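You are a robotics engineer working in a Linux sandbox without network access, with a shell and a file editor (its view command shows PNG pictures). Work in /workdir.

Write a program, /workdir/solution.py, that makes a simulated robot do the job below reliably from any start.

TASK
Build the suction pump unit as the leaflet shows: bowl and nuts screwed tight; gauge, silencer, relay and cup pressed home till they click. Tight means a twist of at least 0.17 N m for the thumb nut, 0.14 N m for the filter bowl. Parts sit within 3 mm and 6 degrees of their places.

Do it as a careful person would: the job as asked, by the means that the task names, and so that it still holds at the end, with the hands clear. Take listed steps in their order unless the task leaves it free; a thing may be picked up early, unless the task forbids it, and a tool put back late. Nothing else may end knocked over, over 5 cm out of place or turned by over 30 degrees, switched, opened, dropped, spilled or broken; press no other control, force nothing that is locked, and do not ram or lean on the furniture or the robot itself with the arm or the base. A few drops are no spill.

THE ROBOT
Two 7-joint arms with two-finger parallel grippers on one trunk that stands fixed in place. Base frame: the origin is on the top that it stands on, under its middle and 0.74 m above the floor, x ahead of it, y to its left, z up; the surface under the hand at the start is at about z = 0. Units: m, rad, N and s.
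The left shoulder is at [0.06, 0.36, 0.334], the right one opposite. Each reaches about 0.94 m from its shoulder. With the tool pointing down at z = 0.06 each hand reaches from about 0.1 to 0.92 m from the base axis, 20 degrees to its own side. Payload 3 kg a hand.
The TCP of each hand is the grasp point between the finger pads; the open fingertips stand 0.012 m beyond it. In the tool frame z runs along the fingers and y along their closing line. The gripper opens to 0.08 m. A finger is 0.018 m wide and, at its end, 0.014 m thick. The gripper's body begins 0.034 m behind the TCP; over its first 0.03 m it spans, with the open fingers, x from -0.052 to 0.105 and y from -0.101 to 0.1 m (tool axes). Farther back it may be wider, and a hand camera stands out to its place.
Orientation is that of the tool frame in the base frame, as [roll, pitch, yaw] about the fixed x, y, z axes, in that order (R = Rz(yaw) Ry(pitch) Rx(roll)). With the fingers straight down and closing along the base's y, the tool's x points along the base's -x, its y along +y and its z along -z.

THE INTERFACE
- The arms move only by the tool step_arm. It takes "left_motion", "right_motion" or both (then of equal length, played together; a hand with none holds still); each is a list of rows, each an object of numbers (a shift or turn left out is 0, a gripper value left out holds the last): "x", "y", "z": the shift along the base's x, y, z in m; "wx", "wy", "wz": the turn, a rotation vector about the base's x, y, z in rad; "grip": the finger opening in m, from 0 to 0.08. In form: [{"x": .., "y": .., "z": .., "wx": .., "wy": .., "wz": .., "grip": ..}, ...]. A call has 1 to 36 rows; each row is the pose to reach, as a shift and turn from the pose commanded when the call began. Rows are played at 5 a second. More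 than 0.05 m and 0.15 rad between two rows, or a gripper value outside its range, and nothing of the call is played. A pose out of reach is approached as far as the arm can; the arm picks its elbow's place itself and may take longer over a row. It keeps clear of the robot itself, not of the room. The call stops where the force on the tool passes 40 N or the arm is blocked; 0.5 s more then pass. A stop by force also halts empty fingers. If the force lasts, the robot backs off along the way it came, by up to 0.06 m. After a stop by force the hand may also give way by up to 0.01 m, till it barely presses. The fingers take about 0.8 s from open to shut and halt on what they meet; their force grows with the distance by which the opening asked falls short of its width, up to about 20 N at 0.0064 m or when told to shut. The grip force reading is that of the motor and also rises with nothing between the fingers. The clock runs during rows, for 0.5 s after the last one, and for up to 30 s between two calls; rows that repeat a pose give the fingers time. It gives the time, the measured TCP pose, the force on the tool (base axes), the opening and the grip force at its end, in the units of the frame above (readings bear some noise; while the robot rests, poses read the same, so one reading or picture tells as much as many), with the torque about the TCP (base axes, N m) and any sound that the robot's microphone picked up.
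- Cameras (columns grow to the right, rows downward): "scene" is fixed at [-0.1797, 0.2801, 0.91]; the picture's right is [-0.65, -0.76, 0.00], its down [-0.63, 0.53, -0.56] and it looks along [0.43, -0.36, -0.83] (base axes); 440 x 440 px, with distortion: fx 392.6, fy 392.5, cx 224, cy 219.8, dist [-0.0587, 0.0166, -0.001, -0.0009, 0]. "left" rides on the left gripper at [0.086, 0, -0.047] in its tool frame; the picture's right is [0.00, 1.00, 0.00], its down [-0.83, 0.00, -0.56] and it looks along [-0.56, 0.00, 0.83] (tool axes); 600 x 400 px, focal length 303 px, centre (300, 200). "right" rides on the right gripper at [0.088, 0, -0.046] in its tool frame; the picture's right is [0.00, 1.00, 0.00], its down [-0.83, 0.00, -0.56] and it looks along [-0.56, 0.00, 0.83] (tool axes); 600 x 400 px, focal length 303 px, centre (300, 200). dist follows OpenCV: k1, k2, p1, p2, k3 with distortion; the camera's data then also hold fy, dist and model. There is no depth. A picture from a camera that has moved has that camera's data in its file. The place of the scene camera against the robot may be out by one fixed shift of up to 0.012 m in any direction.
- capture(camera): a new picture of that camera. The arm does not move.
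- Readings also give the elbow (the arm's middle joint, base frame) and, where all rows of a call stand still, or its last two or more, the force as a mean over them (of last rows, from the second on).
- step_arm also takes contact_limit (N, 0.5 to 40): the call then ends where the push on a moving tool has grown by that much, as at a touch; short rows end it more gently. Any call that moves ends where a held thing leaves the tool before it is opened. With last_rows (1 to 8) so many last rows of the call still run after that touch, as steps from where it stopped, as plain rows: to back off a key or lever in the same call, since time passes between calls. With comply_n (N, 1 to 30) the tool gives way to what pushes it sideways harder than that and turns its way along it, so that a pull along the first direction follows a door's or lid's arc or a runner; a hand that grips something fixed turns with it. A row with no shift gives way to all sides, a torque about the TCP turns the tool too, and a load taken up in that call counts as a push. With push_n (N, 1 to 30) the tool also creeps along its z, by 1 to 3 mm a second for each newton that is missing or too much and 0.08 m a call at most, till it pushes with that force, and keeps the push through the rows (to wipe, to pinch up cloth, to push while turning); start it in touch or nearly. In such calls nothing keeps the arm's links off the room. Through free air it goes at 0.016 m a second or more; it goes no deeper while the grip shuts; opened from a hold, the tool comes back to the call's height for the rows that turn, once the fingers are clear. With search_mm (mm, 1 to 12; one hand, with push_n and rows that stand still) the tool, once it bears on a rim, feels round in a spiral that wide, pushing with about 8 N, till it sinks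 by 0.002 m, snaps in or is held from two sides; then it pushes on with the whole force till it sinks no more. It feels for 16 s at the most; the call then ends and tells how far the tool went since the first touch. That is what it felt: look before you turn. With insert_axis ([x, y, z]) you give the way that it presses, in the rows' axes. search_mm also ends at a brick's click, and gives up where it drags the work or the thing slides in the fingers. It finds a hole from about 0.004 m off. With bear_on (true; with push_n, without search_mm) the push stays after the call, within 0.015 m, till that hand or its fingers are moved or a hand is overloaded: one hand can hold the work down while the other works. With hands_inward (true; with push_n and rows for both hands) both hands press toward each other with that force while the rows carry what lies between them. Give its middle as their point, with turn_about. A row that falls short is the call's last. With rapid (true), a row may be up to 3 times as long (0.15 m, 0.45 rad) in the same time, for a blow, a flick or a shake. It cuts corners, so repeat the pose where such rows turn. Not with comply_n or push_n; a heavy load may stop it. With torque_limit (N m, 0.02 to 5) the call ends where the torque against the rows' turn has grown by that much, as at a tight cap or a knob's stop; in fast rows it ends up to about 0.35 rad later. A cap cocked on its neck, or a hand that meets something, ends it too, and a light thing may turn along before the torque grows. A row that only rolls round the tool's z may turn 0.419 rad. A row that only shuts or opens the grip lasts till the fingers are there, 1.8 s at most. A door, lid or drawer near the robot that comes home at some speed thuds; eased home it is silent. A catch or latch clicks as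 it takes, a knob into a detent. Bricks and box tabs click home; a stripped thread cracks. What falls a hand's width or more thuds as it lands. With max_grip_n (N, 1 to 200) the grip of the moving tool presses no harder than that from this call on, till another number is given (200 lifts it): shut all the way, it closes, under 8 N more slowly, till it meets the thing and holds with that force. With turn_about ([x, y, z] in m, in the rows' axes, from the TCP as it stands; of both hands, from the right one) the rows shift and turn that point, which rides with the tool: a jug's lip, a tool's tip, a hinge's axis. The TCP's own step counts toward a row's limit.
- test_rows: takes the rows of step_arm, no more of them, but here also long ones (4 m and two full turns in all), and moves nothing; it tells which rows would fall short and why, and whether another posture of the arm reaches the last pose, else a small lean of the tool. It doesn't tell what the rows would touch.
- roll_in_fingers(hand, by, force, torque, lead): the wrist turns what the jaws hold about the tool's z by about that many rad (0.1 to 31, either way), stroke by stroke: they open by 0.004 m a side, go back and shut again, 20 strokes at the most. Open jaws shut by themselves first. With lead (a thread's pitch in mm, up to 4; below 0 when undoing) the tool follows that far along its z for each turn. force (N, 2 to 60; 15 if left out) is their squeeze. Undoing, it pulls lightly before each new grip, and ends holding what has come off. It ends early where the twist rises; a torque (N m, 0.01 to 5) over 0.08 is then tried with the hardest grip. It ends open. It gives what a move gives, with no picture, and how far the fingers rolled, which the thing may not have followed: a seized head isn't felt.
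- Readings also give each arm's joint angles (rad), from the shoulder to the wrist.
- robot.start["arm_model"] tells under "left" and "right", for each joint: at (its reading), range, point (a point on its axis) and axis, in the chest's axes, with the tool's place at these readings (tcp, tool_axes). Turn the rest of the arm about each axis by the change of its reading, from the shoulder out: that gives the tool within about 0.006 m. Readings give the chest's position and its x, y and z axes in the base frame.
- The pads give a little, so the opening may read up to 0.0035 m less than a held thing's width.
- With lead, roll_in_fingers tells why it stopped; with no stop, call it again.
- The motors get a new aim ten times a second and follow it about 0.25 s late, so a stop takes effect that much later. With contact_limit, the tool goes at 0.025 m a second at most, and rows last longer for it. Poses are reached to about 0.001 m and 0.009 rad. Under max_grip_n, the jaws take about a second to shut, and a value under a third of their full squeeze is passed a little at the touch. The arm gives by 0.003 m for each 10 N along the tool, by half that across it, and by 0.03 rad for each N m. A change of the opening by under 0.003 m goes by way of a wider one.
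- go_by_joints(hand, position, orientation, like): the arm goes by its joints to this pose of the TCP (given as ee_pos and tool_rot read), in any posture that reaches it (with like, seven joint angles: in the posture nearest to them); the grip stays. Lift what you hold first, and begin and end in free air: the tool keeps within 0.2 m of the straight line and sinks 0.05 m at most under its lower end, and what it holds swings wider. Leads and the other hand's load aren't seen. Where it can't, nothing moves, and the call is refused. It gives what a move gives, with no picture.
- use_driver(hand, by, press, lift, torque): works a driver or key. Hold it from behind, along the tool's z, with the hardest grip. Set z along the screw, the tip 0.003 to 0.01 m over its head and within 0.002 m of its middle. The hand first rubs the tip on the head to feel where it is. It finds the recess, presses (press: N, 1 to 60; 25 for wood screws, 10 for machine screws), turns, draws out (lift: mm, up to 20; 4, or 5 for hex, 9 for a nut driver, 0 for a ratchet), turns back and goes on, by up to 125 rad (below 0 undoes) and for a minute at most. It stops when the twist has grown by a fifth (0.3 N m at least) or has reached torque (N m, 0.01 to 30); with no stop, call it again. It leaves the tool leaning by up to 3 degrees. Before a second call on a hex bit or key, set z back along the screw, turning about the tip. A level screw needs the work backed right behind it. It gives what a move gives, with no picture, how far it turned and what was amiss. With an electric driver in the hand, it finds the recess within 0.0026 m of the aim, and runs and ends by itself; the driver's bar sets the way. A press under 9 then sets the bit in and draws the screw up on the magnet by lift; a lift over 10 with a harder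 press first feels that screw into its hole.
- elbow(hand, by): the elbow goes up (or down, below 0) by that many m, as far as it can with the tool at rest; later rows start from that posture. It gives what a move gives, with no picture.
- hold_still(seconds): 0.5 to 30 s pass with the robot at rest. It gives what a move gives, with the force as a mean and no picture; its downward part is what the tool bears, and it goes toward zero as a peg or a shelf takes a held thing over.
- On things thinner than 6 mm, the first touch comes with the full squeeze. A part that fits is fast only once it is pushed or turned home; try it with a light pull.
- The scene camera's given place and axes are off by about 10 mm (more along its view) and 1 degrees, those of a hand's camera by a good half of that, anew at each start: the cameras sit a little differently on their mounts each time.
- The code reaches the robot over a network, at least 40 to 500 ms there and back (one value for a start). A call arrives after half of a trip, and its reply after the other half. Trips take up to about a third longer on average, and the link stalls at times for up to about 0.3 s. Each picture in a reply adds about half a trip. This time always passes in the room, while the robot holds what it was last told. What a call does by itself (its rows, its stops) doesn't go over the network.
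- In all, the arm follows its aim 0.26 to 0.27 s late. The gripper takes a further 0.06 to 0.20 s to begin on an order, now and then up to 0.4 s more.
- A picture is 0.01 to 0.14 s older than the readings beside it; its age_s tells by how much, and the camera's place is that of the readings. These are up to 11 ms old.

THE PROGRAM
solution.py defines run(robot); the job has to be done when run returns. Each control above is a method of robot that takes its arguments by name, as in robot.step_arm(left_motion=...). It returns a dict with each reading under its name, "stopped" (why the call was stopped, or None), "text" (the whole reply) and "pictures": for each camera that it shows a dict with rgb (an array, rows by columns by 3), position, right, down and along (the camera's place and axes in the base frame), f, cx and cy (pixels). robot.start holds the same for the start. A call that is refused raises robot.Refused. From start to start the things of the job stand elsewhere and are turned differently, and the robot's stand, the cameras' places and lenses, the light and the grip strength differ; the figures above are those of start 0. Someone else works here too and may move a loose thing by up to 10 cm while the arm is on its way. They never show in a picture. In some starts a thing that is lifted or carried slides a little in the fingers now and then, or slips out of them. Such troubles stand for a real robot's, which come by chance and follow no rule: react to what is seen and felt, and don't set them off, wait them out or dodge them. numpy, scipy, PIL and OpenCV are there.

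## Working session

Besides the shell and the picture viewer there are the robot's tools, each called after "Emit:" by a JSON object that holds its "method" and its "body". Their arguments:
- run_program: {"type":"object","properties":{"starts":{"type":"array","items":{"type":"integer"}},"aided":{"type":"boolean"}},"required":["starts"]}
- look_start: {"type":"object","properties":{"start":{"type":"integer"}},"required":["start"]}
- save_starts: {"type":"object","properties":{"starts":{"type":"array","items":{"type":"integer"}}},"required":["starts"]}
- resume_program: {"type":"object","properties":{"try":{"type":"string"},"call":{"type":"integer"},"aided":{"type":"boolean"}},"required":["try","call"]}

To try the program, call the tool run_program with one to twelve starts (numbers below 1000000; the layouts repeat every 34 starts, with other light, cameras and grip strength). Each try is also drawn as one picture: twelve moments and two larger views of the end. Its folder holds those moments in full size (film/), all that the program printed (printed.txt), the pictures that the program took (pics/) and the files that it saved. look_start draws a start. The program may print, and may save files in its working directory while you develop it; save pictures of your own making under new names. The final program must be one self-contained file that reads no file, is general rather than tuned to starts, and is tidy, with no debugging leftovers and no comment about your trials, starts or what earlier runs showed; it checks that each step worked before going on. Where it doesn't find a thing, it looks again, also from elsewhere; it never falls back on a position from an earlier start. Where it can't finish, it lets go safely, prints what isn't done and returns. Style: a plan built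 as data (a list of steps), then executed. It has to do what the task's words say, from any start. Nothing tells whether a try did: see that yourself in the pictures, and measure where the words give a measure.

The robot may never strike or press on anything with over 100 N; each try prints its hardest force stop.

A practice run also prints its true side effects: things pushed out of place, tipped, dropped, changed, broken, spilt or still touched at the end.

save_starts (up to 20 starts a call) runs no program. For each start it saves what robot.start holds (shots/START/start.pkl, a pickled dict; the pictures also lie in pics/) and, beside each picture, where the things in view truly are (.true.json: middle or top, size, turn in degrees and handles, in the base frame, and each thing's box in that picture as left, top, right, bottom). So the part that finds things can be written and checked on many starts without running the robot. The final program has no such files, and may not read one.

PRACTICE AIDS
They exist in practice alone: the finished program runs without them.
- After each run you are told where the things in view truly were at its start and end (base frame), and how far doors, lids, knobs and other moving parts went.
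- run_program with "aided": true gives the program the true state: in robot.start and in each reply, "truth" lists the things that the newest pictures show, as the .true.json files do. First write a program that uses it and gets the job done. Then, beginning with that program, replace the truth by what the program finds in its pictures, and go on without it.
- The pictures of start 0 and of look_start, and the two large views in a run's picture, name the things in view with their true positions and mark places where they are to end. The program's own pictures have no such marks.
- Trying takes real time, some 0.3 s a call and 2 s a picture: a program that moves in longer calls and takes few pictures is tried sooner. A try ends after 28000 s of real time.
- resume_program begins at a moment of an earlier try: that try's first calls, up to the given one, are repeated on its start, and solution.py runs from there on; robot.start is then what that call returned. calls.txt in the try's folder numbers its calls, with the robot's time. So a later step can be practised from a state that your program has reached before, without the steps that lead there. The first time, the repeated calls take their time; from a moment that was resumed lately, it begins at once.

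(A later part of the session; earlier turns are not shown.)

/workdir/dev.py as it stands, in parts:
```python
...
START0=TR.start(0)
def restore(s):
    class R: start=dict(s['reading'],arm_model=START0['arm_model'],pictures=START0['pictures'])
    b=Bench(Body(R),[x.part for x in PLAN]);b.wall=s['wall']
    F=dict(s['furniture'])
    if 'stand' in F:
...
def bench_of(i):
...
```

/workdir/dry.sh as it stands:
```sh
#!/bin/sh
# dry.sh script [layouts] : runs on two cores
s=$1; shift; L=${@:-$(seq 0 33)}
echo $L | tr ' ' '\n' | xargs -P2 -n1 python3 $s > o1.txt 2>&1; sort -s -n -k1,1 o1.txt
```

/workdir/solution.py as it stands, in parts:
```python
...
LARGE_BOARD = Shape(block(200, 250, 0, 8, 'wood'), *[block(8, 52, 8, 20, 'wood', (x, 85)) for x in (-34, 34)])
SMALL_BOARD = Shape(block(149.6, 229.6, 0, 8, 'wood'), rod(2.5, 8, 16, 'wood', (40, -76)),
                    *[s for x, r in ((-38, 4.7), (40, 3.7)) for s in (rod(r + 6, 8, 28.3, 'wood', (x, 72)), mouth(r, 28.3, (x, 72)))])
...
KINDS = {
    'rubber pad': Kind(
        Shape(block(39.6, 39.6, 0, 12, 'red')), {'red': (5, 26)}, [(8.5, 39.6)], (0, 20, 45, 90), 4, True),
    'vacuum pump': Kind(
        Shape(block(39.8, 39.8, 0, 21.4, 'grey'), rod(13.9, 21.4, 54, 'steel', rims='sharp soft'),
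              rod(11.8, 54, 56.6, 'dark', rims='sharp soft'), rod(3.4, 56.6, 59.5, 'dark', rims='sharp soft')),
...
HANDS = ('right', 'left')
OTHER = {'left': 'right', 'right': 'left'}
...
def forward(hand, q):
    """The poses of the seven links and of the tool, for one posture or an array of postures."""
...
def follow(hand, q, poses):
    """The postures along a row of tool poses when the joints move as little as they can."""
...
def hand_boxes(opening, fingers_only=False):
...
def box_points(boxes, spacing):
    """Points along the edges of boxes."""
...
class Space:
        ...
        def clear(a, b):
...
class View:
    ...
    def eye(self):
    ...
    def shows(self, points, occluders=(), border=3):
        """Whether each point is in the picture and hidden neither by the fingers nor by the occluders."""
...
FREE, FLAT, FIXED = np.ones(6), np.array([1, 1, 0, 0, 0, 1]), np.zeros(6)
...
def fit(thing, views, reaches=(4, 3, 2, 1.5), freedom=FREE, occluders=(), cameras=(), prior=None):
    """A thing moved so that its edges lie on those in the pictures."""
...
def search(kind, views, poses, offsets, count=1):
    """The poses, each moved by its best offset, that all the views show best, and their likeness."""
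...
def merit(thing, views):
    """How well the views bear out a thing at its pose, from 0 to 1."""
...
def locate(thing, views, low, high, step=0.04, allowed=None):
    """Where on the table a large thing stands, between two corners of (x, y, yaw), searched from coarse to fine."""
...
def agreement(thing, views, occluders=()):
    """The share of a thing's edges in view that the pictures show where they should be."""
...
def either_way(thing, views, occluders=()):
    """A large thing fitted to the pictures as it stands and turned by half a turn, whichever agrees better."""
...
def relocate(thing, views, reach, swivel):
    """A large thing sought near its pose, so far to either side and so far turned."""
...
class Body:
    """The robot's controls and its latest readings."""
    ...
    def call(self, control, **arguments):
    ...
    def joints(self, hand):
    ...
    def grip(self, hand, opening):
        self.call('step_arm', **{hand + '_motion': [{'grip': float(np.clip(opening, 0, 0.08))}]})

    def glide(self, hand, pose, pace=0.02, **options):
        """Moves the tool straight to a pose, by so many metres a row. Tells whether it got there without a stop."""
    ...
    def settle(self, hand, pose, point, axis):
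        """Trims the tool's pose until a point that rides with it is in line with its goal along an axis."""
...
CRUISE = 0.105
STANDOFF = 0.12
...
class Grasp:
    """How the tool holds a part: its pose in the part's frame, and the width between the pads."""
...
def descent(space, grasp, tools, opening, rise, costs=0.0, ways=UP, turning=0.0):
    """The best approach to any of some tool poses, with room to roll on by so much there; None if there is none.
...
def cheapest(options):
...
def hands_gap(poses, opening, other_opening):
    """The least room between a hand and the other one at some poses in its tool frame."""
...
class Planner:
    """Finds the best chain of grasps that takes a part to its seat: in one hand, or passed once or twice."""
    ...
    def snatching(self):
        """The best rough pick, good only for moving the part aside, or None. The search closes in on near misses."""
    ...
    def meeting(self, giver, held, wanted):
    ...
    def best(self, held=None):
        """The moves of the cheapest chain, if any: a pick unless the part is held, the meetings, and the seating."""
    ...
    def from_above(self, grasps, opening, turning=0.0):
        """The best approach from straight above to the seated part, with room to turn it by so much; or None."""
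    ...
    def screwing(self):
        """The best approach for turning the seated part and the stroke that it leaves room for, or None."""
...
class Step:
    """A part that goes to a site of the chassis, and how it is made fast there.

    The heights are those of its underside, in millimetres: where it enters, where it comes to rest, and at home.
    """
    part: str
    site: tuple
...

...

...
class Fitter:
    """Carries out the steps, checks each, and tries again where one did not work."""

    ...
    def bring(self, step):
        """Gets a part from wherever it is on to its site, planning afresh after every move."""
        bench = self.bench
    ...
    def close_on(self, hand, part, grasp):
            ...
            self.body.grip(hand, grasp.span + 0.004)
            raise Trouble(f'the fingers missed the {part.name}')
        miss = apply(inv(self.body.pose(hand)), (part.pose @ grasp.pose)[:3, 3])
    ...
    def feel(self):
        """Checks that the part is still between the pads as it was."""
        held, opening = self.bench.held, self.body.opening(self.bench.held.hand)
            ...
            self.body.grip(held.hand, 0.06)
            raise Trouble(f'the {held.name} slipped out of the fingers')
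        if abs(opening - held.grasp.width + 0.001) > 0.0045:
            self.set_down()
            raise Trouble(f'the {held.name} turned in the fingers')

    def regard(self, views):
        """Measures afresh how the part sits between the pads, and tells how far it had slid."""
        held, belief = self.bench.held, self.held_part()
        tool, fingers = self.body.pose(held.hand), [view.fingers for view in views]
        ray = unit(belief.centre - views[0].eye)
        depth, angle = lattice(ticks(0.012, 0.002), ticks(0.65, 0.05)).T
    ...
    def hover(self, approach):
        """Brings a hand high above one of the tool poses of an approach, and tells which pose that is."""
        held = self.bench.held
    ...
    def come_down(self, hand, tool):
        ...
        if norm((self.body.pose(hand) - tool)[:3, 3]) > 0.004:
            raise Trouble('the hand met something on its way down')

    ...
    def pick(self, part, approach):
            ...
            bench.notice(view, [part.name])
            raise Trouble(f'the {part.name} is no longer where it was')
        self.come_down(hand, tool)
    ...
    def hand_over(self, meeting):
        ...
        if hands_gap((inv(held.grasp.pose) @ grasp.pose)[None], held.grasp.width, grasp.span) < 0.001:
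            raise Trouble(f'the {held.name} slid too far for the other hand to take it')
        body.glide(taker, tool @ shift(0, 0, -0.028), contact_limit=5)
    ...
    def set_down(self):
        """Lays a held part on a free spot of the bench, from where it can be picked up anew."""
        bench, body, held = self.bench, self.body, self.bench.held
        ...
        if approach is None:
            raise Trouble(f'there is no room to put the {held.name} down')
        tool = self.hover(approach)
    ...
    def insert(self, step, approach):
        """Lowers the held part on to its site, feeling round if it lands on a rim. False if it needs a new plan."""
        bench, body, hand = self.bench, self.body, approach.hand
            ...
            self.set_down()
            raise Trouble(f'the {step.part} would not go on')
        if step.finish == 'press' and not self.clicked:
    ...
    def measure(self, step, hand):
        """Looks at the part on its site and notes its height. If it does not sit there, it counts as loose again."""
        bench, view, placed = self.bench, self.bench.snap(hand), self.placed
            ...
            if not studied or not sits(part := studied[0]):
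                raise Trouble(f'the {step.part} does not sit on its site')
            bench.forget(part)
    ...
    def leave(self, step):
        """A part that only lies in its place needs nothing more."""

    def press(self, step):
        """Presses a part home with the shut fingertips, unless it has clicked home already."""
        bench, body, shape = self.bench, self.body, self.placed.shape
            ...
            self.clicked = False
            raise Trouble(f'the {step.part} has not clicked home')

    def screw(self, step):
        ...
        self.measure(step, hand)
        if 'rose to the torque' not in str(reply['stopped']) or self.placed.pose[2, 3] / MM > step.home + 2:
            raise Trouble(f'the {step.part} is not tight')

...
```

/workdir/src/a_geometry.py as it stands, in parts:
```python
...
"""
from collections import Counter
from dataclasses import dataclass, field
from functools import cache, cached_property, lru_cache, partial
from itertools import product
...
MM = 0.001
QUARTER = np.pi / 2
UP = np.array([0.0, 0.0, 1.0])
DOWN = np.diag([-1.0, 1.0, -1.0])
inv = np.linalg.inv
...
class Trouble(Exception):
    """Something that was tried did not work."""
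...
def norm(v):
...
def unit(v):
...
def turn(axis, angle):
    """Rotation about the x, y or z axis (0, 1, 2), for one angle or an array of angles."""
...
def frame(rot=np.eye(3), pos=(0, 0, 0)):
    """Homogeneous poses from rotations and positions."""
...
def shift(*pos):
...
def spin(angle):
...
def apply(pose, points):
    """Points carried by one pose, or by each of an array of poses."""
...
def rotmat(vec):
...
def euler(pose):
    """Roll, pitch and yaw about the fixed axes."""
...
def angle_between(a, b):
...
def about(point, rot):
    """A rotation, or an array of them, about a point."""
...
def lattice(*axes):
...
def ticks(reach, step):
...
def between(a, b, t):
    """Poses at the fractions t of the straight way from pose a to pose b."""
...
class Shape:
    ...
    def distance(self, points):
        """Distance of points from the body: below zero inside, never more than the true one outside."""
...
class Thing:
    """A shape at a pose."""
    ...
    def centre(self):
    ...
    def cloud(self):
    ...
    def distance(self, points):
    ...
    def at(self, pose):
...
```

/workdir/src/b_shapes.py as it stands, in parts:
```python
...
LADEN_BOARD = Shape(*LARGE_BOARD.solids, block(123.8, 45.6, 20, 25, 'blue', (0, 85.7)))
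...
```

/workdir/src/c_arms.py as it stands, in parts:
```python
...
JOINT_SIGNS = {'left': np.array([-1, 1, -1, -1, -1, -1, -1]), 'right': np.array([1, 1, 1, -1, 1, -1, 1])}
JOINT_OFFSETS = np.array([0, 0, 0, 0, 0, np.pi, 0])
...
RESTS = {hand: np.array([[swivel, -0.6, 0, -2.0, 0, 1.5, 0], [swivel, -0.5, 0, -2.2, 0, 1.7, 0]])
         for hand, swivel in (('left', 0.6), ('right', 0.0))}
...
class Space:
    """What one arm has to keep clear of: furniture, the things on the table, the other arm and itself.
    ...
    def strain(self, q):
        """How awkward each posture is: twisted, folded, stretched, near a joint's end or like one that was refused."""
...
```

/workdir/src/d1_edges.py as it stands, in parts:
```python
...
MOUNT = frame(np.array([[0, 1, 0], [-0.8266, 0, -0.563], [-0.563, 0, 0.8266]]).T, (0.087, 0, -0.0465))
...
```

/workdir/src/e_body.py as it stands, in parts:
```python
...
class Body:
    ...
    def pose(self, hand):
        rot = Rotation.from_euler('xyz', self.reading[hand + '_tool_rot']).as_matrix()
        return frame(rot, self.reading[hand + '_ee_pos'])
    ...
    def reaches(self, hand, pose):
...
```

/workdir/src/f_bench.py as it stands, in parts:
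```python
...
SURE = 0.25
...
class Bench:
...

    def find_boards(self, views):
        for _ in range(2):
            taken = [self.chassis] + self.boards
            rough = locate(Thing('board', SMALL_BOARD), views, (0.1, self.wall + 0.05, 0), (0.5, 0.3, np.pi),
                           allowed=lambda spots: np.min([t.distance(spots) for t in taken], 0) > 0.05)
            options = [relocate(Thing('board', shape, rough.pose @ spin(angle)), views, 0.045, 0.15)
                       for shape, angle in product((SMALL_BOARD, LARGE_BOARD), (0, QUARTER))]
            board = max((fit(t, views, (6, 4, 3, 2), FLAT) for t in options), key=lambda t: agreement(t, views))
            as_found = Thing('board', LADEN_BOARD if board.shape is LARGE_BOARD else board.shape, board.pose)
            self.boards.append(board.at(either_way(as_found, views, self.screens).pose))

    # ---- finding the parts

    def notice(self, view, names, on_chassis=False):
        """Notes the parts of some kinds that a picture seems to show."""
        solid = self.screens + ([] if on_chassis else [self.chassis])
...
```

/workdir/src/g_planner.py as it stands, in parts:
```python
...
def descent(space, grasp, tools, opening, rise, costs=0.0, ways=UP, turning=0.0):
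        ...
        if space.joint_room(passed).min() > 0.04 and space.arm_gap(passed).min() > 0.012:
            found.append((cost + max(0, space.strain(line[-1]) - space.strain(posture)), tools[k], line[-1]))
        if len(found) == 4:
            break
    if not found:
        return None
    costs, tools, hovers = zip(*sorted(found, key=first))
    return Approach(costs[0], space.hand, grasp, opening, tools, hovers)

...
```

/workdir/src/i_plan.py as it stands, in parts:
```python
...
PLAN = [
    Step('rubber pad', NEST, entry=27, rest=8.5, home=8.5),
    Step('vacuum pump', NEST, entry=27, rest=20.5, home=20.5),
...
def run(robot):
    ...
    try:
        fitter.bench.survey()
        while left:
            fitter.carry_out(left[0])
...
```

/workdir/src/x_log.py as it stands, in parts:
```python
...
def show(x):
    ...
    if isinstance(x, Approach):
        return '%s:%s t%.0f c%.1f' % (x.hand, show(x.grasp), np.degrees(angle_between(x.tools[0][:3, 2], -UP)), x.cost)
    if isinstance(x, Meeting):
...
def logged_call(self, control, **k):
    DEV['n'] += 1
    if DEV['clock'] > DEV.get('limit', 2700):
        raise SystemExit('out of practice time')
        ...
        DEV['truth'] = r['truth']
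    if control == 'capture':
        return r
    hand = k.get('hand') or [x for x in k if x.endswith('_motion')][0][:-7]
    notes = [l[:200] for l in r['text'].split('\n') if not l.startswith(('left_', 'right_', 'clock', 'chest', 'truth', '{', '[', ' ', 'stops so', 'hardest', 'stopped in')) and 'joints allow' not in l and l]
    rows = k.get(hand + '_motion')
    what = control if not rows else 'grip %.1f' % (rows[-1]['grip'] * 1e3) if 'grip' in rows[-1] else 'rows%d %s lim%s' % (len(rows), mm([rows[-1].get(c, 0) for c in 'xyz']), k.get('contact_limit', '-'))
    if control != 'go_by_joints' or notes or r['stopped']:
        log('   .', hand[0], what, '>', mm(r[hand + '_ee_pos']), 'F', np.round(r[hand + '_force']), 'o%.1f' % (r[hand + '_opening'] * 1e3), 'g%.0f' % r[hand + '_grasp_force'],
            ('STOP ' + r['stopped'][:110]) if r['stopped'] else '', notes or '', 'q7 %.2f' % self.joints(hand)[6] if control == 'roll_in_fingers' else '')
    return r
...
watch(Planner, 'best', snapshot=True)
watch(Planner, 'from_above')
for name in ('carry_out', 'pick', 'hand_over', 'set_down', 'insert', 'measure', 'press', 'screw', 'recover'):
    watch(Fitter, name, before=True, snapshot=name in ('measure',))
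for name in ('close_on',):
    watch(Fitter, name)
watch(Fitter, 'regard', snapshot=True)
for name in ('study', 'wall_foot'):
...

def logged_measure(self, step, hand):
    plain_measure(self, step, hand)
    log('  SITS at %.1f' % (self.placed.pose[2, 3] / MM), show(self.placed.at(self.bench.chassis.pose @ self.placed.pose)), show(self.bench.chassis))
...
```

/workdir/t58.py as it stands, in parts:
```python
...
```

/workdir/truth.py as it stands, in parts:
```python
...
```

```bash
cd /workdir && python3 - <<'EOF'
f='src/f_bench.py'
s=open(f).read()
a=s.index("    def find_boards(");b=s.index("    # ---- finding the parts")
s=s[:a]+'''    def find_boards(self, views):
        """Finds two patches of wood, and tells by their edges which is the small board and which the large."""
        taken, readings, score = [self.chassis], [], cache(partial(agreement, views=views, occluders=self.screens))
        for _ in range(2):
            rough = locate(Thing('board', SMALL_BOARD), views, (0.1, self.wall + 0.05, 0), (0.5, 0.3, np.pi),
                           allowed=lambda spots: np.min([t.distance(spots) for t in taken], 0) > 0.05)
            readings.append([max((fit(relocate(Thing('board', shape, rough.pose @ spin(angle)), views, 0.045, 0.15),
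                                      views, (6, 4, 3, 2), FLAT, self.screens) for angle in (0, QUARTER)), key=score)
                             for shape in (SMALL_BOARD, LARGE_BOARD)])
            taken.append(max(readings[-1], key=score))
        small, large = max(((a[0], b[1]) for a, b in (readings, readings[::-1])), key=lambda pair: sum(map(score, pair)))
        laden = either_way(Thing('board', LADEN_BOARD, large.pose), views, self.screens)
        self.boards = [either_way(small, views, self.screens), large.at(laden.pose)]

'''+s[b:]
open(f,'w').write(s)
EOF
./dry.sh t58.py 28 31 6 19
cat > src/h_skills.py <<'EOF'
# ---------------------------------------------------------------- handling the parts

ATTEMPTS = 8
PATIENCE = 1500
HOPS = [np.zeros(3)] * 2 + [radius * np.array([np.cos(a), np.sin(a), 0]) for radius, count in ((0.0009, 4), (0.0017, 6))
                            for a in np.arange(count) * 2 * np.pi / count + 1000 * radius]
GRIP_SPREAD = np.array([0.0007, 0.0002, 0.001, 0.015, 0.025, 0.02])


@dataclass
class Step:
    """A part that goes to a site of the chassis, and how it is made fast there.

    The heights are those of its underside, in millimetres: where it enters, where it comes to rest, and at home.
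    Where the fingers have no room, it may be let go by as much as drop above its rest.
    """
    part: str
    site: tuple
    entry: float
    rest: float
    home: float
    finish: str = 'leave'
    pitch: float = 0.0
    torque: float = 0.0
    drop: float = 0.0

    def seat(self, height):
        return shift(np.array([*self.site, height]) * MM)


@dataclass
class Hold:
    """A part in a hand, and a rotation of the tool at which it can be laid down."""
    hand: str
    name: str
    grasp: Grasp
    lie: np.ndarray


class Fitter:
    """Carries out the steps, checks each, and tries again where one did not work."""

    def __init__(self, robot, parts):
        self.body = Body(robot)
        self.bench = Bench(self.body, parts)
        self.exits, self.doubted, self.staged, self.placed = {}, [], [], None

    def persist(self, action):
        """Tries something until it works, so many times and for so many seconds at most."""
        deadline = self.body.reading['clock'] + PATIENCE
        for shunned in self.bench.shunned.values():
            shunned.clear()
        for attempt in range(1, ATTEMPTS + 1):
            try:
                return action()
            except Trouble:
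                self.recover()
                if attempt == ATTEMPTS or self.body.reading['clock'] > deadline:
                    raise

    def carry_out(self, step):
        def go_on():
            if self.placed is None:
                self.bring(step)
            getattr(self, step.finish)(step)

        self.placed, self.body.clicks = None, 0
        self.persist(go_on)

    def bring(self, step):
        """Gets a part from wherever it is on to its site, planning afresh after every move."""
        bench = self.bench
        for _ in range(10):
            part = self.held_part() if bench.held else bench.find(step.part)
            seat = bench.chassis.pose @ step.seat(step.rest)
            moves = Planner(bench, part, seat, step.drop * MM).best(bench.held)
            if not moves:
                self.set_down() if bench.held else self.make_room(part, seat)
            elif not bench.held:
                self.pick(part, moves[0])
            elif isinstance(moves[0], Meeting):
                self.hand_over(moves[0])
            elif self.insert(step, moves[0]):
                return
        self.set_down()
        raise Trouble(f'the {step.part} could not be brought to its site')

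    def make_room(self, part, seat):
        """Moves one loose part to a free spot: the one that is wanted, or else one that is near it or near its seat."""
        bench = self.bench
        fresh = [t for t in bench.loose() if all(norm(t.centre - spot) > 0.04 for spot in self.staged)]
        focus = part.centre if part in fresh else seat[:3, 3]
        near = [t for t in fresh if norm(t.centre - focus) < 0.14]
        for lead in sorted(near, key=lambda t: norm(t.centre - focus) - t.centre[2]):
            leads = [t for t in bench.loose() if t.name == lead.name and overlap(t, lead)]
            for thing in [part] if lead is part else bench.examine(leads[0]) if leads else ():
                if approach := Planner(bench, thing).snatching():
                    self.pick(thing, approach)
                    return self.set_down()
        self.staged.clear()
        raise Trouble(f'the hands have no room at the {part.name}')

    # ---- going in and drawing back

    def hover(self, approach):
        """Brings a hand high above one of the tool poses of an approach, and tells which pose that is."""
        bench, body, hand = self.bench, self.body, approach.hand
        bench.park(OTHER[hand])
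        if not bench.held:
            body.grip(hand, approach.opening)
        k = bench.travel(hand, approach.hovers, bench.held.grasp.load if bench.held else None)
        tool, top = approach.tools[k], forward(hand, approach.hovers[k])[7, :3, 3]
        if not body.reaches(hand, tool):
            self.balk(hand, tool, 'the arm cannot go down there')
        self.exits[hand] = top, unit(top - tool[:3, 3])
        return tool

    def balk(self, hand, tool, reason):
        """Gives up a tool pose, so that the next plan takes another one if it can."""
        way = between(self.body.pose(hand), tool, [0.3, 0.6, 1])
        self.bench.shunned[hand].append(follow(hand, self.body.joints(hand), way)[-1])
        raise Trouble(reason)

    def come_down(self, hand, tool):
        if self.body.glide(hand, shift(0.025 * self.exits[hand][1]) @ tool, 6):
            self.body.glide(hand, tool, 4, 0.003)
        if norm((self.body.pose(hand) - tool)[:3, 3]) > 0.004:
            self.balk(hand, tool, 'the hand met something on its way down')

    def withdraw(self, hand):
        """Draws a hand back the way it came in."""
        if hand in self.exits:
            top, way = self.exits.pop(hand)
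            if not any(self.body.nudge(hand, max(0, (top - self.body.pose(hand)[:3, 3]) @ way) * way, limit)
                       for limit in (10, 20)):
                raise Trouble(f'the {hand} hand is caught')

    def recover(self):
        """Takes both hands back into free air."""
        for hand in HANDS:
            with suppress(Trouble):
                self.withdraw(hand)

    # ---- the part in the hand

    def held_part(self):
        held = self.bench.held
        return Thing(held.name, held.grasp.shape, self.body.pose(held.hand) @ inv(held.grasp.pose))

    def close_on(self, hand, part, tool, width=None):
        """Shuts a hand that stands at about a tool pose on a part, and tells the grasp that this gives.

        The pads centre the part; along them it stays where it was.
        """
        body, opening = self.body, self.body.opening(hand)
        body.grip(hand, 0)
        width = width or max(body.opening(hand) + 0.001, 0.007)
        if not -0.0048 < body.opening(hand) - width < 0.003:
            body.grip(hand, opening)
            self.balk(hand, tool, f'the fingers missed the {part.name}')
        miss = apply(inv(body.pose(hand)), tool[:3, 3])
        return Grasp(part.shape, inv(part.pose) @ tool @ shift(-miss * [1, 0, 1]), width)

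    def feel(self):
        """Checks that the part is still between the pads as it was."""
        held, opening = self.bench.held, self.body.opening(self.bench.held.hand)
        if opening < 0.002:
            self.bench.last_seen[held.name] = self.held_part().centre * [1, 1, 0]
            self.bench.held = None
            self.withdraw(held.hand)
            self.body.grip(held.hand, 0.06)
            raise Trouble(f'the {held.name} slipped out of the fingers')
        if abs(opening - held.grasp.width + 0.001) > 0.0045:
            held.grasp = Grasp(held.grasp.shape, held.grasp.pose, opening + 0.001)
            self.recover()
            self.set_down()
            raise Trouble(f'the {held.name} turned in the fingers')

    def regard(self, views):
        """Measures afresh how the part sits between the pads, and tells how far it had slid.

        The likeliest case comes first and counts most: it is as it was, it has sunk, or it has shifted anyhow.
        """
        held, belief = self.bench.held, self.held_part()
        kind, tool, fingers = KINDS[held.name], self.body.pose(held.hand), [view.fingers[0] for view in views]
        ray, closing = unit(belief.centre - views[0].eye), tool[:3, 1]
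        depth, angle = lattice(ticks(0.012, 0.002), ticks(0.65, 0.05)).T
        shifted = shift(np.outer(depth, ray)) @ about(tool[:3, 3], rotmat(np.outer(angle, closing))) @ belief.pose
        sinking = np.outer(np.arange(0.002, 0.016, 0.0004), closing * closing[2] - UP)
        cases = [(1.15, 1, [belief.pose]), (1.08, 1.5, search(kind, views, belief.pose[None], sinking)[0]),
                 (1, 4, search(kind, views, shifted, np.outer(ticks(0.012, 0.0004), np.cross(ray, closing)), 3)[0])]
        options = []
        for credit, slack, poses in cases:
            for pose in poses:
                prior = pose, GRIP_SPREAD * [slack, 1, slack, 1, slack, 1], tool[:3, :3]
                part = fit(belief.at(pose), views, (4, 3, 2, 1.5), FREE, fingers, prior=prior)
                options.append((credit * agreement(part, views, fingers), part))
        part = max(options, key=first)[1]
        held.grasp = Grasp(part.shape, inv(part.pose) @ tool, held.grasp.width)
        return norm(part.cloud() - belief.cloud()).max()

    # ---- picking, passing and putting down

    def pick(self, part, approach):
        bench, hand = self.bench, approach.hand
        tool, view, others = self.hover(approach), bench.snap(hand), bench.things(without=part)
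        lying = part.pose, [0.003, 0.003, 0.0005, 0.02, 0.02, 0.05], np.eye(3)
        seen = fit(part, [view], occluders=others, prior=lying)
        if merit(seen, [view]) > 0.2 and norm(seen.centre - part.centre) < 0.004:
            part, tool = part.at(shift(seen.centre - part.centre) @ part.pose), shift(seen.centre - part.centre) @ tool
        elif view.shows(part.centre[None], others, 20)[0] and all(norm(spot - part.centre) > 0.003 for spot in self.doubted):
            self.doubted.append(part.centre)
            bench.leads[part] = SURE
            bench.notice(view, [part.name])
            raise Trouble(f'the {part.name} is no longer where it was')
        self.come_down(hand, tool)
        if approach.grasp:
            part = part.at(tool @ inv(approach.grasp.pose))
        grasp = self.close_on(hand, part, tool, approach.grasp and approach.grasp.width)
        bench.held = Hold(hand, part.name, grasp, tool[:3, :3])
        bench.forget(part)
        self.withdraw(hand)
        self.feel()

    def hand_over(self, meeting):
        bench, body, held = self.bench, self.body, self.bench.held
        giver, taker, grasp = held.hand, OTHER[held.hand], meeting.grasp
        bench.park(taker)
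        body.grip(taker, grasp.span)
        bench.travel(giver, [meeting.giving], held.grasp.load)
        self.feel()
        bench.travel(taker, meeting.taking)
        self.exits[taker] = body.pose(taker)[:3, 3], -body.pose(taker)[:3, 2]
        body.glide(taker, self.held_part().pose @ grasp.pose @ shift(0, 0, -0.06), 6)
        self.feel()
        self.regard([bench.snap(giver), bench.snap(taker)])
        tool = self.held_part().pose @ grasp.pose
        if hands_gap((inv(held.grasp.pose) @ grasp.pose)[None], held.grasp.width, grasp.span) < 0.001:
            raise Trouble(f'the {held.name} slid too far for the other hand to take it')
        if body.reaches(taker, tool) and body.glide(taker, tool @ shift(0, 0, -0.028), 5):
            body.settle(taker, tool @ shift(0, 0, -0.028), np.zeros(3), tool[:3, 2])
            body.nudge(taker, 0.028 * tool[:3, 2], 5, 0.003)
        if norm((body.pose(taker) - tool)[:3, 3]) > 0.004:
            self.balk(taker, tool, 'the hands could not meet')
        grasp = self.close_on(taker, self.held_part(), tool, grasp.width)
        bench.held = Hold(taker, held.name, grasp, grasp.pose[:3, :3] if grasp.slant < 0.85 else DOWN)
        body.grip(giver, held.grasp.span)
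        back = -body.pose(giver)[:3, 2]
        self.exits = {giver: (body.pose(giver)[:3, 3] + STANDOFF * back, back)}
        self.withdraw(giver)
        bench.park(giver)
        self.feel()

    def set_down(self):
        """Lays a held part on a free spot of the bench, from where it can be picked up anew."""
        bench, body, held = self.bench, self.body, self.bench.held
        if not held:
            return
        opening, spots, options = min(held.grasp.span + 0.004, 0.08), bench.free_spots()[:40:2], []
        for price, rot in enumerate((held.lie, DOWN)):
            reach = -(np.vstack([held.grasp.load, box_points(hand_boxes(opening), 1)]) @ rot[2]).min()
            tools = frame(turn(2, HEADINGS) @ rot, spots[:, None] + (reach + 0.004) * UP).reshape(-1, 4, 4)
            costs = 4 * price + 0.1 * np.arange(len(spots)).repeat(len(HEADINGS))
            options.append(descent(bench.space(held.hand, bench.things()), held.grasp, tools, opening, CRUISE, costs))
        if not any(options):
            raise Trouble(f'there is no room to put the {held.name} down')
        tool = self.hover(cheapest(options))
        if body.glide(held.hand, shift(0, 0, 0.02) @ tool, 3):
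            body.glide(held.hand, shift(0, 0, -0.007) @ tool, 2, 0.0015)
        body.grip(held.hand, opening)
        self.staged.append(self.held_part().centre)
        bench.leads[self.held_part()], bench.held = 1.0, None
        self.withdraw(held.hand)

    # ---- fitting

    def insert(self, step, approach):
        """Lowers the held part on to its site, feeling round if it lands on a rim. False if it needs a new plan."""
        bench, body, hand = self.bench, self.body, approach.hand
        tool = self.hover(approach)
        seat = inv(bench.chassis.pose) @ tool @ inv(approach.grasp.pose)
        depth = step.entry * MM - seat[2, 3]
        for hop in HOPS:
            self.feel()
            view = bench.snap(hand)
            if max(self.regard([view]), bench.refit_chassis(view, [self.held_part()])) > 0.003:
                self.withdraw(hand)
                return False
            above = shift(hop + (depth + 0.004) * UP) @ bench.chassis.pose @ seat @ bench.held.grasp.pose
            if body.glide(hand, above, 5):
                body.settle(hand, above, inv(bench.held.grasp.pose)[:3, 3], UP)
                if body.nudge(hand, -0.008 * UP, 3, 0.001):
                    body.nudge(hand, (0.001 * (1 + 3 * (seat[2, 3] > (step.rest + 1) * MM)) - depth) * UP, 4, 0.0015)
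            if body.clicks or self.held_part().pose[2, 3] < seat[2, 3] + min(0.004, depth / 2):
                break
            body.nudge(hand, max(0.003, above[2, 3] + 0.004 - body.pose(hand)[2, 3]) * UP, 12)
        else:
            self.withdraw(hand)
            self.set_down()
            raise Trouble(f'the {step.part} would not go on')
        if step.finish == 'press' and not body.clicks:
            body.nudge(hand, ((step.home - 5) * MM - self.held_part().pose[2, 3]) * UP, 14, 0.001)
        body.grip(hand, approach.opening)
        self.placed, bench.held = Thing(step.part, approach.grasp.shape, seat), None
        bench.fitted.append(self.placed)
        self.withdraw(hand)
        self.measure(step, hand)
        return True

    def measure(self, step, hand, tight=False):
        """Looks at the part on its site and notes its height. If it does not sit there, it counts as loose again."""
        bench, view, placed = self.bench, self.bench.snap(hand), self.placed
        bench.refit_chassis(view)
        site, others = bench.chassis.pose @ placed.pose, bench.assembly(without=placed)
        heights = np.arange(step.home - 3, step.entry + 2) * MM - site[2, 3]
        pose = search(KINDS[step.part], [view], shift(np.outer(heights, UP)) @ site, np.zeros((1, 3)))[0][0]
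        sitting = pose, [0.001, 0.001, 0.005, 0.05, 0.05, 0.05], np.eye(3)
        part = fit(placed.at(pose), [view], (3, 2, 1.5), FREE, others, prior=sitting)

        def sits(thing):
            offset = thing.pose[:3, 3] - site[:3, 3]
            return (norm(offset[:2]) < 0.0027 and angle_between(thing.axis, UP) < 0.09
                    and step.home - 3 < thing.pose[2, 3] / MM < step.rest + 2.7)

        if merit(part, [view]) > SURE and sits(part):
            placed.pose[2, 3] = part.pose[2, 3]
        elif tight or step.finish == 'press' and self.body.clicks:
            placed.pose[2, 3] = step.home * MM
        else:
            bench.fitted.remove(placed)
            bench.leads[part], self.placed = 1.0, None
            studied = bench.examine(part)
            if not studied or not sits(part := studied[0]):
                raise Trouble(f'the {step.part} does not sit on its site')
            bench.forget(part)
            bench.fitted.append(placed)
            placed.pose[2, 3], self.placed = part.pose[2, 3], placed

    def leave(self, step):
        """A part that only lies in its place needs nothing more."""

    def press(self, step):
        """Presses a part home with the shut fingertips, unless it has clicked home already."""
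        bench, body, shape = self.bench, self.body, self.placed.shape
        if body.clicks:
            return
        grasp = Grasp(shape, frame(DOWN, (shape.corners[:, 2].max() + 0.0135) * UP), 0.0)
        approach = Planner(bench, self.placed, bench.chassis.pose @ step.seat(step.home)).from_above([grasp], 0.002)
        if not approach:
            raise Trouble(f'there is no room to press the {step.part}')
        hand, tool = approach.hand, self.hover(approach)
        body.glide(hand, shift(0, 0, self.placed.pose[2, 3] - step.home * MM + 0.004) @ tool, 5)
        body.glide(hand, shift(0, 0, -0.014) @ tool, 30, 0.001)
        self.withdraw(hand)
        body.grip(hand, 0.06)
        self.measure(step, hand)
        if not body.clicks and self.placed.pose[2, 3] / MM > step.home + 1:
            raise Trouble(f'the {step.part} has not clicked home')

    def screw(self, step):
        """Rolls a nut or the bowl down its thread, stroke by stroke, until the twist shows that it is tight."""
        bench, body = self.bench, self.body
        plan = Planner(bench, self.placed, bench.chassis.pose @ step.seat(step.home)).screwing()
        if not plan:
            raise Trouble(f'there is no room to turn the {step.part}')
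        approach, stroke = plan
        hand, tool = approach.hand, shift(0, 0, 0.001) @ self.hover(approach)
        self.come_down(hand, tool)
        thread = 2 * np.pi * (step.rest - step.home + 1.5) / step.pitch
        for _ in range(int(thread / (stroke - 0.2)) + 2):
            reply = body.call('roll_in_fingers', hand=hand, by=stroke, force=15, torque=step.torque, lead=step.pitch)
            if reply['stopped'] or body.call('step_arm', **body.motion(hand, tool, grip=approach.opening))['stopped']:
                break
        tight = 'rose to the torque' in str(reply['stopped'])
        self.withdraw(hand)
        self.measure(step, hand, tight)
        if not tight or self.placed.pose[2, 3] / MM > step.home + 2.7:
            self.balk(hand, tool, f'the {step.part} is not tight')


EOF
python3 - <<'EOF'
def sub(f,a,b,n=1):
    s=open(f).read(); assert s.count(a)>=1,(f,a); open(f,'w').write(s.replace(a,b,n))
sub('src/a_geometry.py',"from collections import Counter\n","from collections import Counter\nfrom contextlib import suppress\n")
sub('src/i_plan.py',"entry=27, rest=8.5, home=8.5)","entry=27, rest=8.5, home=8.5, drop=10)")
sub('src/i_plan.py',"        fitter.bench.survey()\n","        fitter.persist(fitter.bench.survey)\n")
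sub('src/h_skills.py',"""                    body.nudge(hand, (0.001 * (1 + 3 * (seat[2, 3] > (step.rest + 1) * MM)) - depth) * UP, 4, 0.0015)
""","""                    body.nudge(hand, (0.004 - depth - overshoot) * UP, 4, 0.0015)
""")
sub('src/h_skills.py',"""        depth = step.entry * MM - seat[2, 3]
""","""        depth, overshoot = step.entry * MM - seat[2, 3], 0.003 * (seat[2, 3] < (step.rest + 1) * MM)
""")
f='src/x_log.py'
sub(f,"        return '%s:%s t%.0f c%.1f' % (x.hand, show(x.grasp),","        return '%s:%s t%.0f c%.1f' % (x.hand[0], show(x.grasp),")
sub(f,"    if control == 'capture':\n        return r\n","""    if control == 'test_rows':
        DEV['n'] -= 1
        if 'fall short' in r['text']:
            log('TEST', r['text'][:300].replace('\\n', ' '))
        return r
    if control == 'capture':
        return r
""")
sub(f,"    what = control if not rows else 'grip %.1f' % (rows[-1]['grip'] * 1e3) if 'grip' in rows[-1] else","""    if control == 'go_by_joints' and np.abs(np.array(r[hand + '_joint angles']) - k['like']).max() > 0.1:
        log('DEVIATED', np.round(np.array(r[hand + '_joint angles']) - k['like'], 2), np.round(k['like'], 2))
    what = control if not rows else 'grip %.1f' % (rows[-1]['grip'] * 1e3) if 'x' not in rows[-1] else""")
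sub(f,"for name in ('carry_out', 'pick', 'hand_over', 'set_down', 'insert', 'measure', 'press', 'screw', 'recover'):","watch(Planner, 'snatching')\nfor name in ('carry_out', 'make_room', 'pick', 'hand_over', 'set_down', 'insert', 'measure', 'press', 'screw'):")
sub(f,"watch(Planner, 'from_above')","watch(Planner, 'screwing')")
sub(f,"for name in ('close_on',):\n    watch(Fitter, name)\n","for name in ('close_on', 'withdraw', 'feel'):\n    watch(Fitter, name, quiet=name != 'close_on')\n")
sub(f,"def logged_measure(self, step, hand):\n    plain_measure(self, step, hand)","def logged_measure(self, step, hand, *a):\n    plain_measure(self, step, hand, *a)")
sub(f,"DEV.get('limit', 2700)","DEV.get('limit', 3300)")
EOF
./mk.sh src/x_log.py; python3 -m pyflakes solution.py 2>&1 | head; grep -c test_rows runs/021*/calls.txt | head -2
```

```text
6 S 1mm 1deg L 0mm 0deg
19 S 1mm 0deg L 0mm 0deg
28 S 1mm 0deg L 1mm 0deg
31 S 10mm 0deg L 1mm 0deg
python3.13: No module named pyflakes
runs/021_start15/calls.txt:133
runs/021_start21/calls.txt:123
```

```bash
cd /workdir && python3 - <<'EOF'
def sub(f,a,b,n=1):
    s=open(f).read(); assert s.count(a)>=1,(f,a); open(f,'w').write(s.replace(a,b,n))
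sub('src/x_log.py',"    if control == 'test_rows':\n        DEV['n'] -= 1\n","    if control == 'test_rows':\n")
EOF
cat > fake.py <<'EOF'
"""kinematic dry run: python3 fake.py layout [v]"""
from dev import *
import traceback
i=int(sys.argv[1]);VERB=len(sys.argv)>2;B0=bench_of(i);OUT=[]
class R:
    class Refused(Exception): pass
    def __init__(s):
        s.q={h:RESTS[h][0].copy() for h in HANDS};s.o={h:.08 for h in HANDS};s.w={h:0 for h in HANDS};s.t=0;s.n=0;s.rolled=0;s.heard=None
        s.start=dict(s.reply(),arm_model=START0['arm_model'],pictures=START0['pictures'])
    def reply(s,stopped=None):
        r=dict(clock=s.t,stopped=stopped,text='',heard=s.heard);s.heard=None;s.n+=1
        for h in HANDS:
            P=forward(h,s.q[h])[7];r.update({h+'_ee_pos':P[:3,3],h+'_tool_rot':euler(P),h+'_opening':s.o[h],h+'_joint angles':(s.q[h]-JOINT_OFFSETS)*JOINT_SIGNS[h]})
        return r
    def test_rows(s,**k): return dict(text='')
    def step_arm(s,contact_limit=None,**k):
        (key,rows),=k.items();h=key[:-7];P=forward(h,s.q[h])[7];prev=np.zeros(6)
        if 'x' in rows[0]:
            W=np.array([[r[c] for c in ('x','y','z','wx','wy','wz')] for r in rows]);assert norm(W[0,:3])<=.05 and norm(W[0,3:])<=.15 and len(W)<=36,W[0]
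            q=follow(h,s.q[h],frame(rotmat(W[:,3:])@P[:3,:3],P[:3,3]+W[:,:3]));L=B0.body.limits[h]
            room=np.minimum(q-L[0],L[1]-q).min()
            if not room>0.01: OUT.append('LIMIT(%s %.2f)'%(F.step,room))
            if np.isfinite(q).all(): s.q[h]=q[-1]
            s.t+=max(.2*len(W),norm(W[-1,:3])/.025 if contact_limit else 0)+.8
            if contact_limit==14 and i%2: s.heard='snap'
        if 'grip' in rows[-1]: s.o[h]=rows[-1]['grip'] or s.w[h];s.t+=1.5
        return s.reply()
    def go_by_joints(s,hand,like,**k):
        q=np.array(like)*JOINT_SIGNS[hand]+JOINT_OFFSETS;s.t+=1.2+1.38*np.abs(q-s.q[hand]).max();s.q[hand]=q;return s.reply()
    def roll_in_fingers(s,hand,by,lead,**k):
        s.q[hand]=follow(hand,s.q[hand],forward(hand,s.q[hand])[7]@spin(np.linspace(0,by,12)))[-1];s.rolled+=by-.15;s.t+=5.5+1.3*by
        if s.rolled>39/lead: s.rolled=0;return s.reply('rose to the torque')
        return s.reply()
class V:
    def __init__(s,P): s.pose=P@MOUNT;s.eye=s.pose[:3,3]
r=R();F=Fitter(r,[s.part for s in PLAN]);b=F.bench
for k in ('wall','furniture','screens','chassis','boards','leads'): setattr(b,k,getattr(B0,k))
b.snap=lambda h:V(b.body.pose(h));b.refit_chassis=lambda *a:0;F.regard=lambda v:0
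def examine(lead):
    vs=b.look_round(lead.centre,[(0.16,0.58)]*2)
    if len(vs)<2: OUT.append(f'VIEWS{len(vs)}({lead.name})')
    return [lead]
b.examine=examine
import dev
dev.fit=lambda t,*a,**k:t;dev.merit=lambda *a:1
def measure(step,hand,tight=False): F.placed.pose[2,3]=(step.home if tight or step.finish=='press' else step.rest)*MM
F.measure=measure
co=F.close_on
def close_on(hand,part,tool,width=None): r.w[hand]=(width or r.o[hand]-.01)-.001;return co(hand,part,tool,width)
F.close_on=close_on
rec=F.recover
def recover():
    OUT.append(f'!!{F.step}:{sys.exc_info()[1]}');rec()
F.recover=recover
mr=F.make_room
def make_room(*a): OUT.append(f'room{F.step}');mr(*a)
F.make_room=make_room
rt=Space.route;N=[0,0,0]
def route(s,*a):
    t=time.time();w=rt(s,*a);N[0]+=1;N[1]+=w is None;N[2]+=time.time()-t;return w
Space.route=route
T=time.time()
try:
    for F.step,s in enumerate(PLAN): F.carry_out(s)
    b.park('left');b.park('right')
except Trouble as e: OUT.append('FAILED')
except Exception: OUT.append(traceback.format_exc()[-600:])
print(i,'cpu%.0f sim%.0f calls%d routes%d/%d(%.0fs)'%(time.time()-T,r.t,r.n,*N),*OUT[:12])
EOF
time python3 fake.py 9
```

```text
9 cpu32 sim1714 calls423 routes72/0(1s)
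real	0m32.829s
user	0m32.689s
sys	0m0.136s
```

```bash
cd /workdir && (timeout 570 ./dry.sh fake.py $(seq 0 16) | cut -c1-420)
```

```text
0 cpu30 sim494 calls186 routes70/4(4s) room0 !!0:the left arm found no way room0 room0 room0 !!0:the hands have no room at the rubber pad room0 room0 !!0:the hands have no room at the rubber pad room0 room0 !!0:the hands have no room at the rubber pad
    part = self.held_part() if bench.held else bench.find(step.part)
                                               ~~~~~~~~~~^^^^^^^^^^^
  File "/workdir/src/f_bench.py", line 319, in find
    for view in self.sweep(distance, tilt, 1, self.last_seen.get(name)):
                ~~~~~~~~~~^^^^^^^^^^^^^^^^^^^^^^^^^^^^^^^^^^^^^^^^^^^^^
  File "/workdir/src/f_bench.py", line 184, in sweep
    seen = view.shows(unseen, self.screens, 30) & (norm(unseen - view.eye) < 1.4 * distance)
           ^^^^^^^^^^
AttributeError: 'V' object has no attribute 'shows'

1 cpu106 sim2056 calls550 routes122/0(2s) room5 LIMIT(7 nan) LIMIT(7 nan) !!7:the right hand is caught room9 room9 !!9:the hands have no room at the bronze silencer room9 room9 !!9:the hands have no room at the bronze silencer room9 room9
2 cpu21 sim1800 calls448 routes79/0(1s)
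3 cpu32 sim1097 calls284 routes45/0(1s) !!7:there is no room to turn the thumb nut !!7:there is no room to turn the thumb nut !!7:there is no room to turn the thumb nut !!7:there is no room to turn the thumb nut !!7:there is no room to turn the thumb nut !!7:there is no room to turn the thumb nut !!7:there is no room to turn the thumb nut !!7:there is no room to turn the thumb nut FAILED
4 cpu31 sim1845 calls466 routes92/2(2s) LIMIT(11 nan) LIMIT(11 nan) !!11:the right hand is caught
5 cpu72 sim2585 calls650 routes80/0(2s) LIMIT(9 nan) !!9:the hand met something on its way down LIMIT(9 nan) !!9:the hand met something on its way down LIMIT(9 nan) !!9:the hand met something on its way down LIMIT(9 nan) !!9:the hand met something on its way down LIMIT(9 nan) !!9:the hand met something on its way down LIMIT(9 nan) !!9:the hand met something on its way down
6 cpu97 sim899 calls217 routes47/0(0s) room5 !!5:the hands have no room at the valve coil room5 !!5:the hands have no room at the valve coil room5 !!5:the hands have no room at the valve coil room5 !!5:the hands have no room at the valve coil room5 !!5:the hands have no room at the valve coil room5 !!5:the hands have no room at the valve coil
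7 cpu49 sim1895 calls483 routes82/2(3s) LIMIT(11 nan) LIMIT(11 nan) !!11:the right hand is caught room12
8 cpu40 sim1951 calls502 routes91/4(4s) LIMIT(7 nan) LIMIT(7 nan) !!7:the left hand is caught !!7:the left arm found no way
9 cpu28 sim1714 calls423 routes72/0(1s)
10 cpu42 sim1848 calls478 routes89/0(2s) room5 room9 room9 !!9:there is no room to put the relay down /workdir/src/h_skills.py", line 74, in bring
11 cpu47 sim1505 calls367 routes82/19(9s) room3 room5 room6 LIMIT(8 nan) LIMIT(8 nan) !!8:the right hand is caught !!8:the right arm found no way !!8:the right arm found no way !!8:the right arm found no way !!8:the right arm found no way !!8:the right arm found no way !!8:the right arm found no way
12 cpu12 sim172 calls65 routes24/0(0s) LIMIT(0 nan) !!0:the hand met something on its way down LIMIT(0 nan) !!0:the hand met something on its way down LIMIT(0 nan) !!0:the hand met something on its way down LIMIT(0 nan) !!0:the hand met something on its way down LIMIT(0 nan) !!0:the hand met something on its way down LIMIT(0 nan) !!0:the hand met something on its way down
13 cpu24 sim1763 calls444 routes78/0(1s)
14 cpu56 sim2006 calls515 routes93/0(2s) room11 room12
15 cpu24 sim557 calls203 routes76/0(1s) room0 room0 room0 room0 !!0:the hands have no room at the rubber pad room0 room0 !!0:the hands have no room at the rubber pad room0 room0 !!0:the hands have no room at the rubber pad room0
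16 cpu36 sim1854 calls474 routes86/0(2s) room6
```

```bash
cd /workdir && python3 - <<'EOF'
s=open('fake.py').read()
s=s.replace("T=time.time()\ntry:","""if VERB:
    pb,ps=Planner.best,Planner.snatching
    def best(s,held=None):
        M=pb(s,held);print(F.step,'best',s.part.name,np.round(s.part.centre*1e3),'t%.0f'%np.degrees(angle_between(s.part.axis,UP)),M and list(map(desc,M)),OUT[-1:]);return M
    def sn(s):
        a=ps(s);print(F.step,'snatch',s.part.name,np.round(s.part.centre*1e3),a and (a.hand,round(a.cost,1)));return a
    Planner.best,Planner.snatching=best,sn
    print('wall',b.wall,'chassis',b.chassis.centre)
    K=int(sys.argv[2]);ATT=2;dev.ATTEMPTS=2
    for s in PLAN[:K]:
        b.forget([t for t in b.loose() if t.name==s.part][0]);b.fitted.append(Thing(s.part,KINDS[s.part].shape,s.seat(s.home)))
T=time.time()
try:""").replace("    for F.step,s in enumerate(PLAN): F.carry_out(s)","    for F.step,s in list(enumerate(PLAN))[slice(K,K+1) if VERB else slice(None)]: F.carry_out(s)")
s=s.replace("OUT.append('LIMIT(%s %.2f)'%(F.step,room))","OUT.append('LIMIT(%s %.2f)'%(F.step,room));VERB and print(s.q[h],W[-1],q)")
open('fake.py','w').write(s)
EOF
python3 fake.py 12 0 2>&1| cut -c1-250 | head -20; python3 fake.py 15 0 2>&1 | cut -c1-250 | head -20;python3 t22.py 15 | cut -c1-300
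```

```text
wall -0.6390000000000728 chassis [ 0.263 -0.229  0.041]
0 best rubber pad [284. 133.  14.] t16 ['L0/16 t16(2.1)', 'L0/16 t0(0.7)'] []
[-0.437  0.099 -0.009 -2.631  2.408  3.516  1.234] [-0.     0.    -0.079 -0.     0.    -0.   ] [[-0.366  0.152 -0.046 -2.661  2.266  3.464  1.422]
 [-0.213  0.207 -0.158 -2.704  2.075  3.399  1.672]
 [   nan    nan    nan    nan    nan    nan    nan]
 [ 0.374  0.442 -0.676 -2.716  2.026  3.139  1.869]]
0 best rubber pad [284. 133.  14.] t16 ['L0/16 t16(2.1)', 'L0/16 t0(0.7)'] ['!!0:the hand met something on its way down']
[-0.437  0.099 -0.009 -2.631  2.408  3.516  1.234] [-0.     0.    -0.079 -0.     0.    -0.   ] [[-0.366  0.152 -0.046 -2.661  2.266  3.464  1.422]
 [-0.213  0.207 -0.158 -2.704  2.075  3.399  1.672]
 [   nan    nan    nan    nan    nan    nan    nan]
 [ 0.374  0.442 -0.676 -2.716  2.026  3.139  1.869]]
12 cpu3 sim42 calls17 routes6/0(0s) LIMIT(0 nan) !!0:the hand met something on its way down LIMIT(0 nan) !!0:the hand met something on its way down FAILED
wall -0.9910000000000341 chassis [ 0.31  -0.57   0.041]
0 best rubber pad [ 228. -293.   14.] t0 None []
0 snatch rubber pad [ 228. -293.   14.] ('left', np.float64(1.9))
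0 best rubber pad [ 240. -149.    3.] t0 None ['room0']
0 snatch thumb nut [ 408. -416.   14.] ('right', np.float64(1.8))
0 best rubber pad [ 240. -149.    3.] t0 None ['room0']
0 snatch relay [ 458. -592.   16.] ('right', np.float64(0.3))
0 best rubber pad [ 240. -149.    3.] t0 None ['room0']
0 best rubber pad [ 240. -149.    3.] t0 None ['!!0:the hands have no room at the rubber pad']
0 snatch rubber pad [ 240. -149.    3.] ('left', np.float64(3.0))
0 best rubber pad [ 240. -151.    3.] t0 None ['room0']
15 cpu10 sim213 calls77 routes28/0(0s) room0 room0 room0 room0 !!0:the hands have no room at the rubber pad room0 room0 !!0:the hands have no room at the rubber pad FAILED
15 15s 0pad self:pad L t15 o52 v0(1.9) R0/16 t0(0.3) R0/16 t0(1.7)
```

```bash
cd /workdir && python3 - <<'EOF'
def sub(f,a,b,n=1):
    s=open(f).read(); assert s.count(a)>=1,(f,a); open(f,'w').write(s.replace(a,b,n))
sub('fake.py',"    return [lead]\n","""    lev=.008*any(x.distance(lead.centre*[1,1,0]+.004*UP)<0 for x in b.boards)
    if any(norm(lead.centre-p)<.002 for p in F.staged): lead.pose=shift(0,0,lev-lead.bottom)@lead.pose
    return [lead]
""")
sub('fake.py',"            q=follow(h,s.q[h],frame(rotmat(W[:,3:])@P[:3,:3],P[:3,3]+W[:,:3]));","            W2=np.outer(np.linspace(0,1,3*len(W)+1)[1:],W[-1]);q=follow(h,s.q[h],frame(rotmat(W2[:,3:])@P[:3,:3],P[:3,3]+W2[:,:3]));jump=np.abs(q[-1]-s.q[h]).max();jump>.9 and norm(W[-1,3:])<.3 and OUT.append('JUMP(%s %.1f)'%(F.step,jump));")
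sub('src/g_planner.py',"""            found.append((cost + max(0, space.strain(line[-1]) - space.strain(posture)), tools[k], line[-1]))
""","""            whirl = (np.abs(np.diff(line, axis=0, prepend=[posture])).max() / 0.25) ** 3
            found.append((cost + whirl + max(0, space.strain(line[-1]) - space.strain(posture)), tools[k], line[-1]))
""")
sub('src/g_planner.py',"        if len(found) == 4:\n            break\n","        if len(found) > 3 and cost > min(map(first, found)):\n            break\n")
sub('src/g_planner.py',"    costs, tools, hovers = zip(*sorted(found, key=first))\n","    costs, tools, hovers = zip(*[one for one in sorted(found, key=first) if one[0] < min(map(first, found)) + 3])\n")
EOF
for a in "12 0" "3 7" "1 9" "5 9" "10 9" "11 8"; do python3 fake.py $a 2>&1| cut -c1-250 | head -12; done
```

```text
wall -0.6390000000000728 chassis [ 0.263 -0.229  0.041]
0 best rubber pad [284. 133.  14.] t16 ['L0/16 t16(4.3)', 'L0/16 t0(0.7)'] []
0 best rubber pad [284. 133. 118.] t16 ['L0/16 t0(0.7)'] ['JUMP(0 0.9)']
12 cpu2 sim54 calls20 routes5/0(0s) JUMP(0 0.9)
wall -0.7890000000000563 chassis [ 0.314 -0.362  0.041]
7 best thumb nut [329. -28.  14.] t0 ['L15/17 t15(0.9)', 'L15/17 t15(0.9)'] []
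7 best thumb nut [329. -28. 112.] t0 ['L15/17 t15(0.9)'] []
3 cpu4 sim47 calls20 routes5/0(0s) !!7:there is no room to turn the thumb nut !!7:there is no room to turn the thumb nut FAILED
wall -0.5890000000000783 chassis [ 0.275 -0.19   0.041]
9 best bronze silencer [ 426. -540.    9.] t90 None []
9 snatch bronze silencer [ 426. -540.    9.] ('right', np.float64(3.2))
9 best bronze silencer [300. 249.   8.] t90 ['R90/14 t0(0.7)', 'pass>0/40(0.7)', 'L0/40 t0(0.5)'] ['room9']
9 best bronze silencer [300. 249. 113.] t90 ['pass>0/40(0.7)', 'L0/40 t0(0.5)'] ['room9']
9 best bronze silencer [416.   9. 295.] t33 ['L0/40 t0(0.5)'] ['room9']
1 cpu17 sim143 calls53 routes14/0(0s) room9
wall -0.5870000000000786 chassis [ 0.243 -0.173  0.041]
9 best bronze silencer [ 299. -517.   22.] t0 ['R15/31 t15(2.2)', 'R15/31 t15(2.4)'] []
9 best bronze silencer [ 299. -517.  127.] t0 ['R15/31 t15(2.4)'] []
5 cpu8 sim67 calls25 routes5/0(0s)
wall -0.5870000000000786 chassis [ 0.31  -0.17   0.041]
9 best bronze silencer [ 271. -363.   16.] t90 None []
9 snatch bronze silencer [ 271. -363.   16.] ('left', np.float64(1.9))
9 best bronze silencer [284.  80.  16.] t90 ['R90/14 t0(0.8)', 'pass>0/40(0.7)', 'L0/40 t0(0.5)'] ['room9']
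9 best bronze silencer [284.  80. 113.] t90 ['pass>0/40(0.7)', 'L0/40 t0(0.5)'] ['room9']
9 best bronze silencer [416.   9. 295.] t33 ['L0/40 t0(0.5)'] ['room9']
10 cpu15 sim161 calls57 routes15/0(0s) room9
wall -0.5890000000000783 chassis [ 0.299 -0.18   0.041]
8 best filter bowl [ 335. -529.   24.] t0 ['R15/35 t15(2.5)', 'R15/35 t15(1.0)'] []
8 best filter bowl [ 335. -529.  129.] t0 ['R15/35 t15(1.0)'] []
11 cpu5 sim215 calls51 routes7/0(0s)
```

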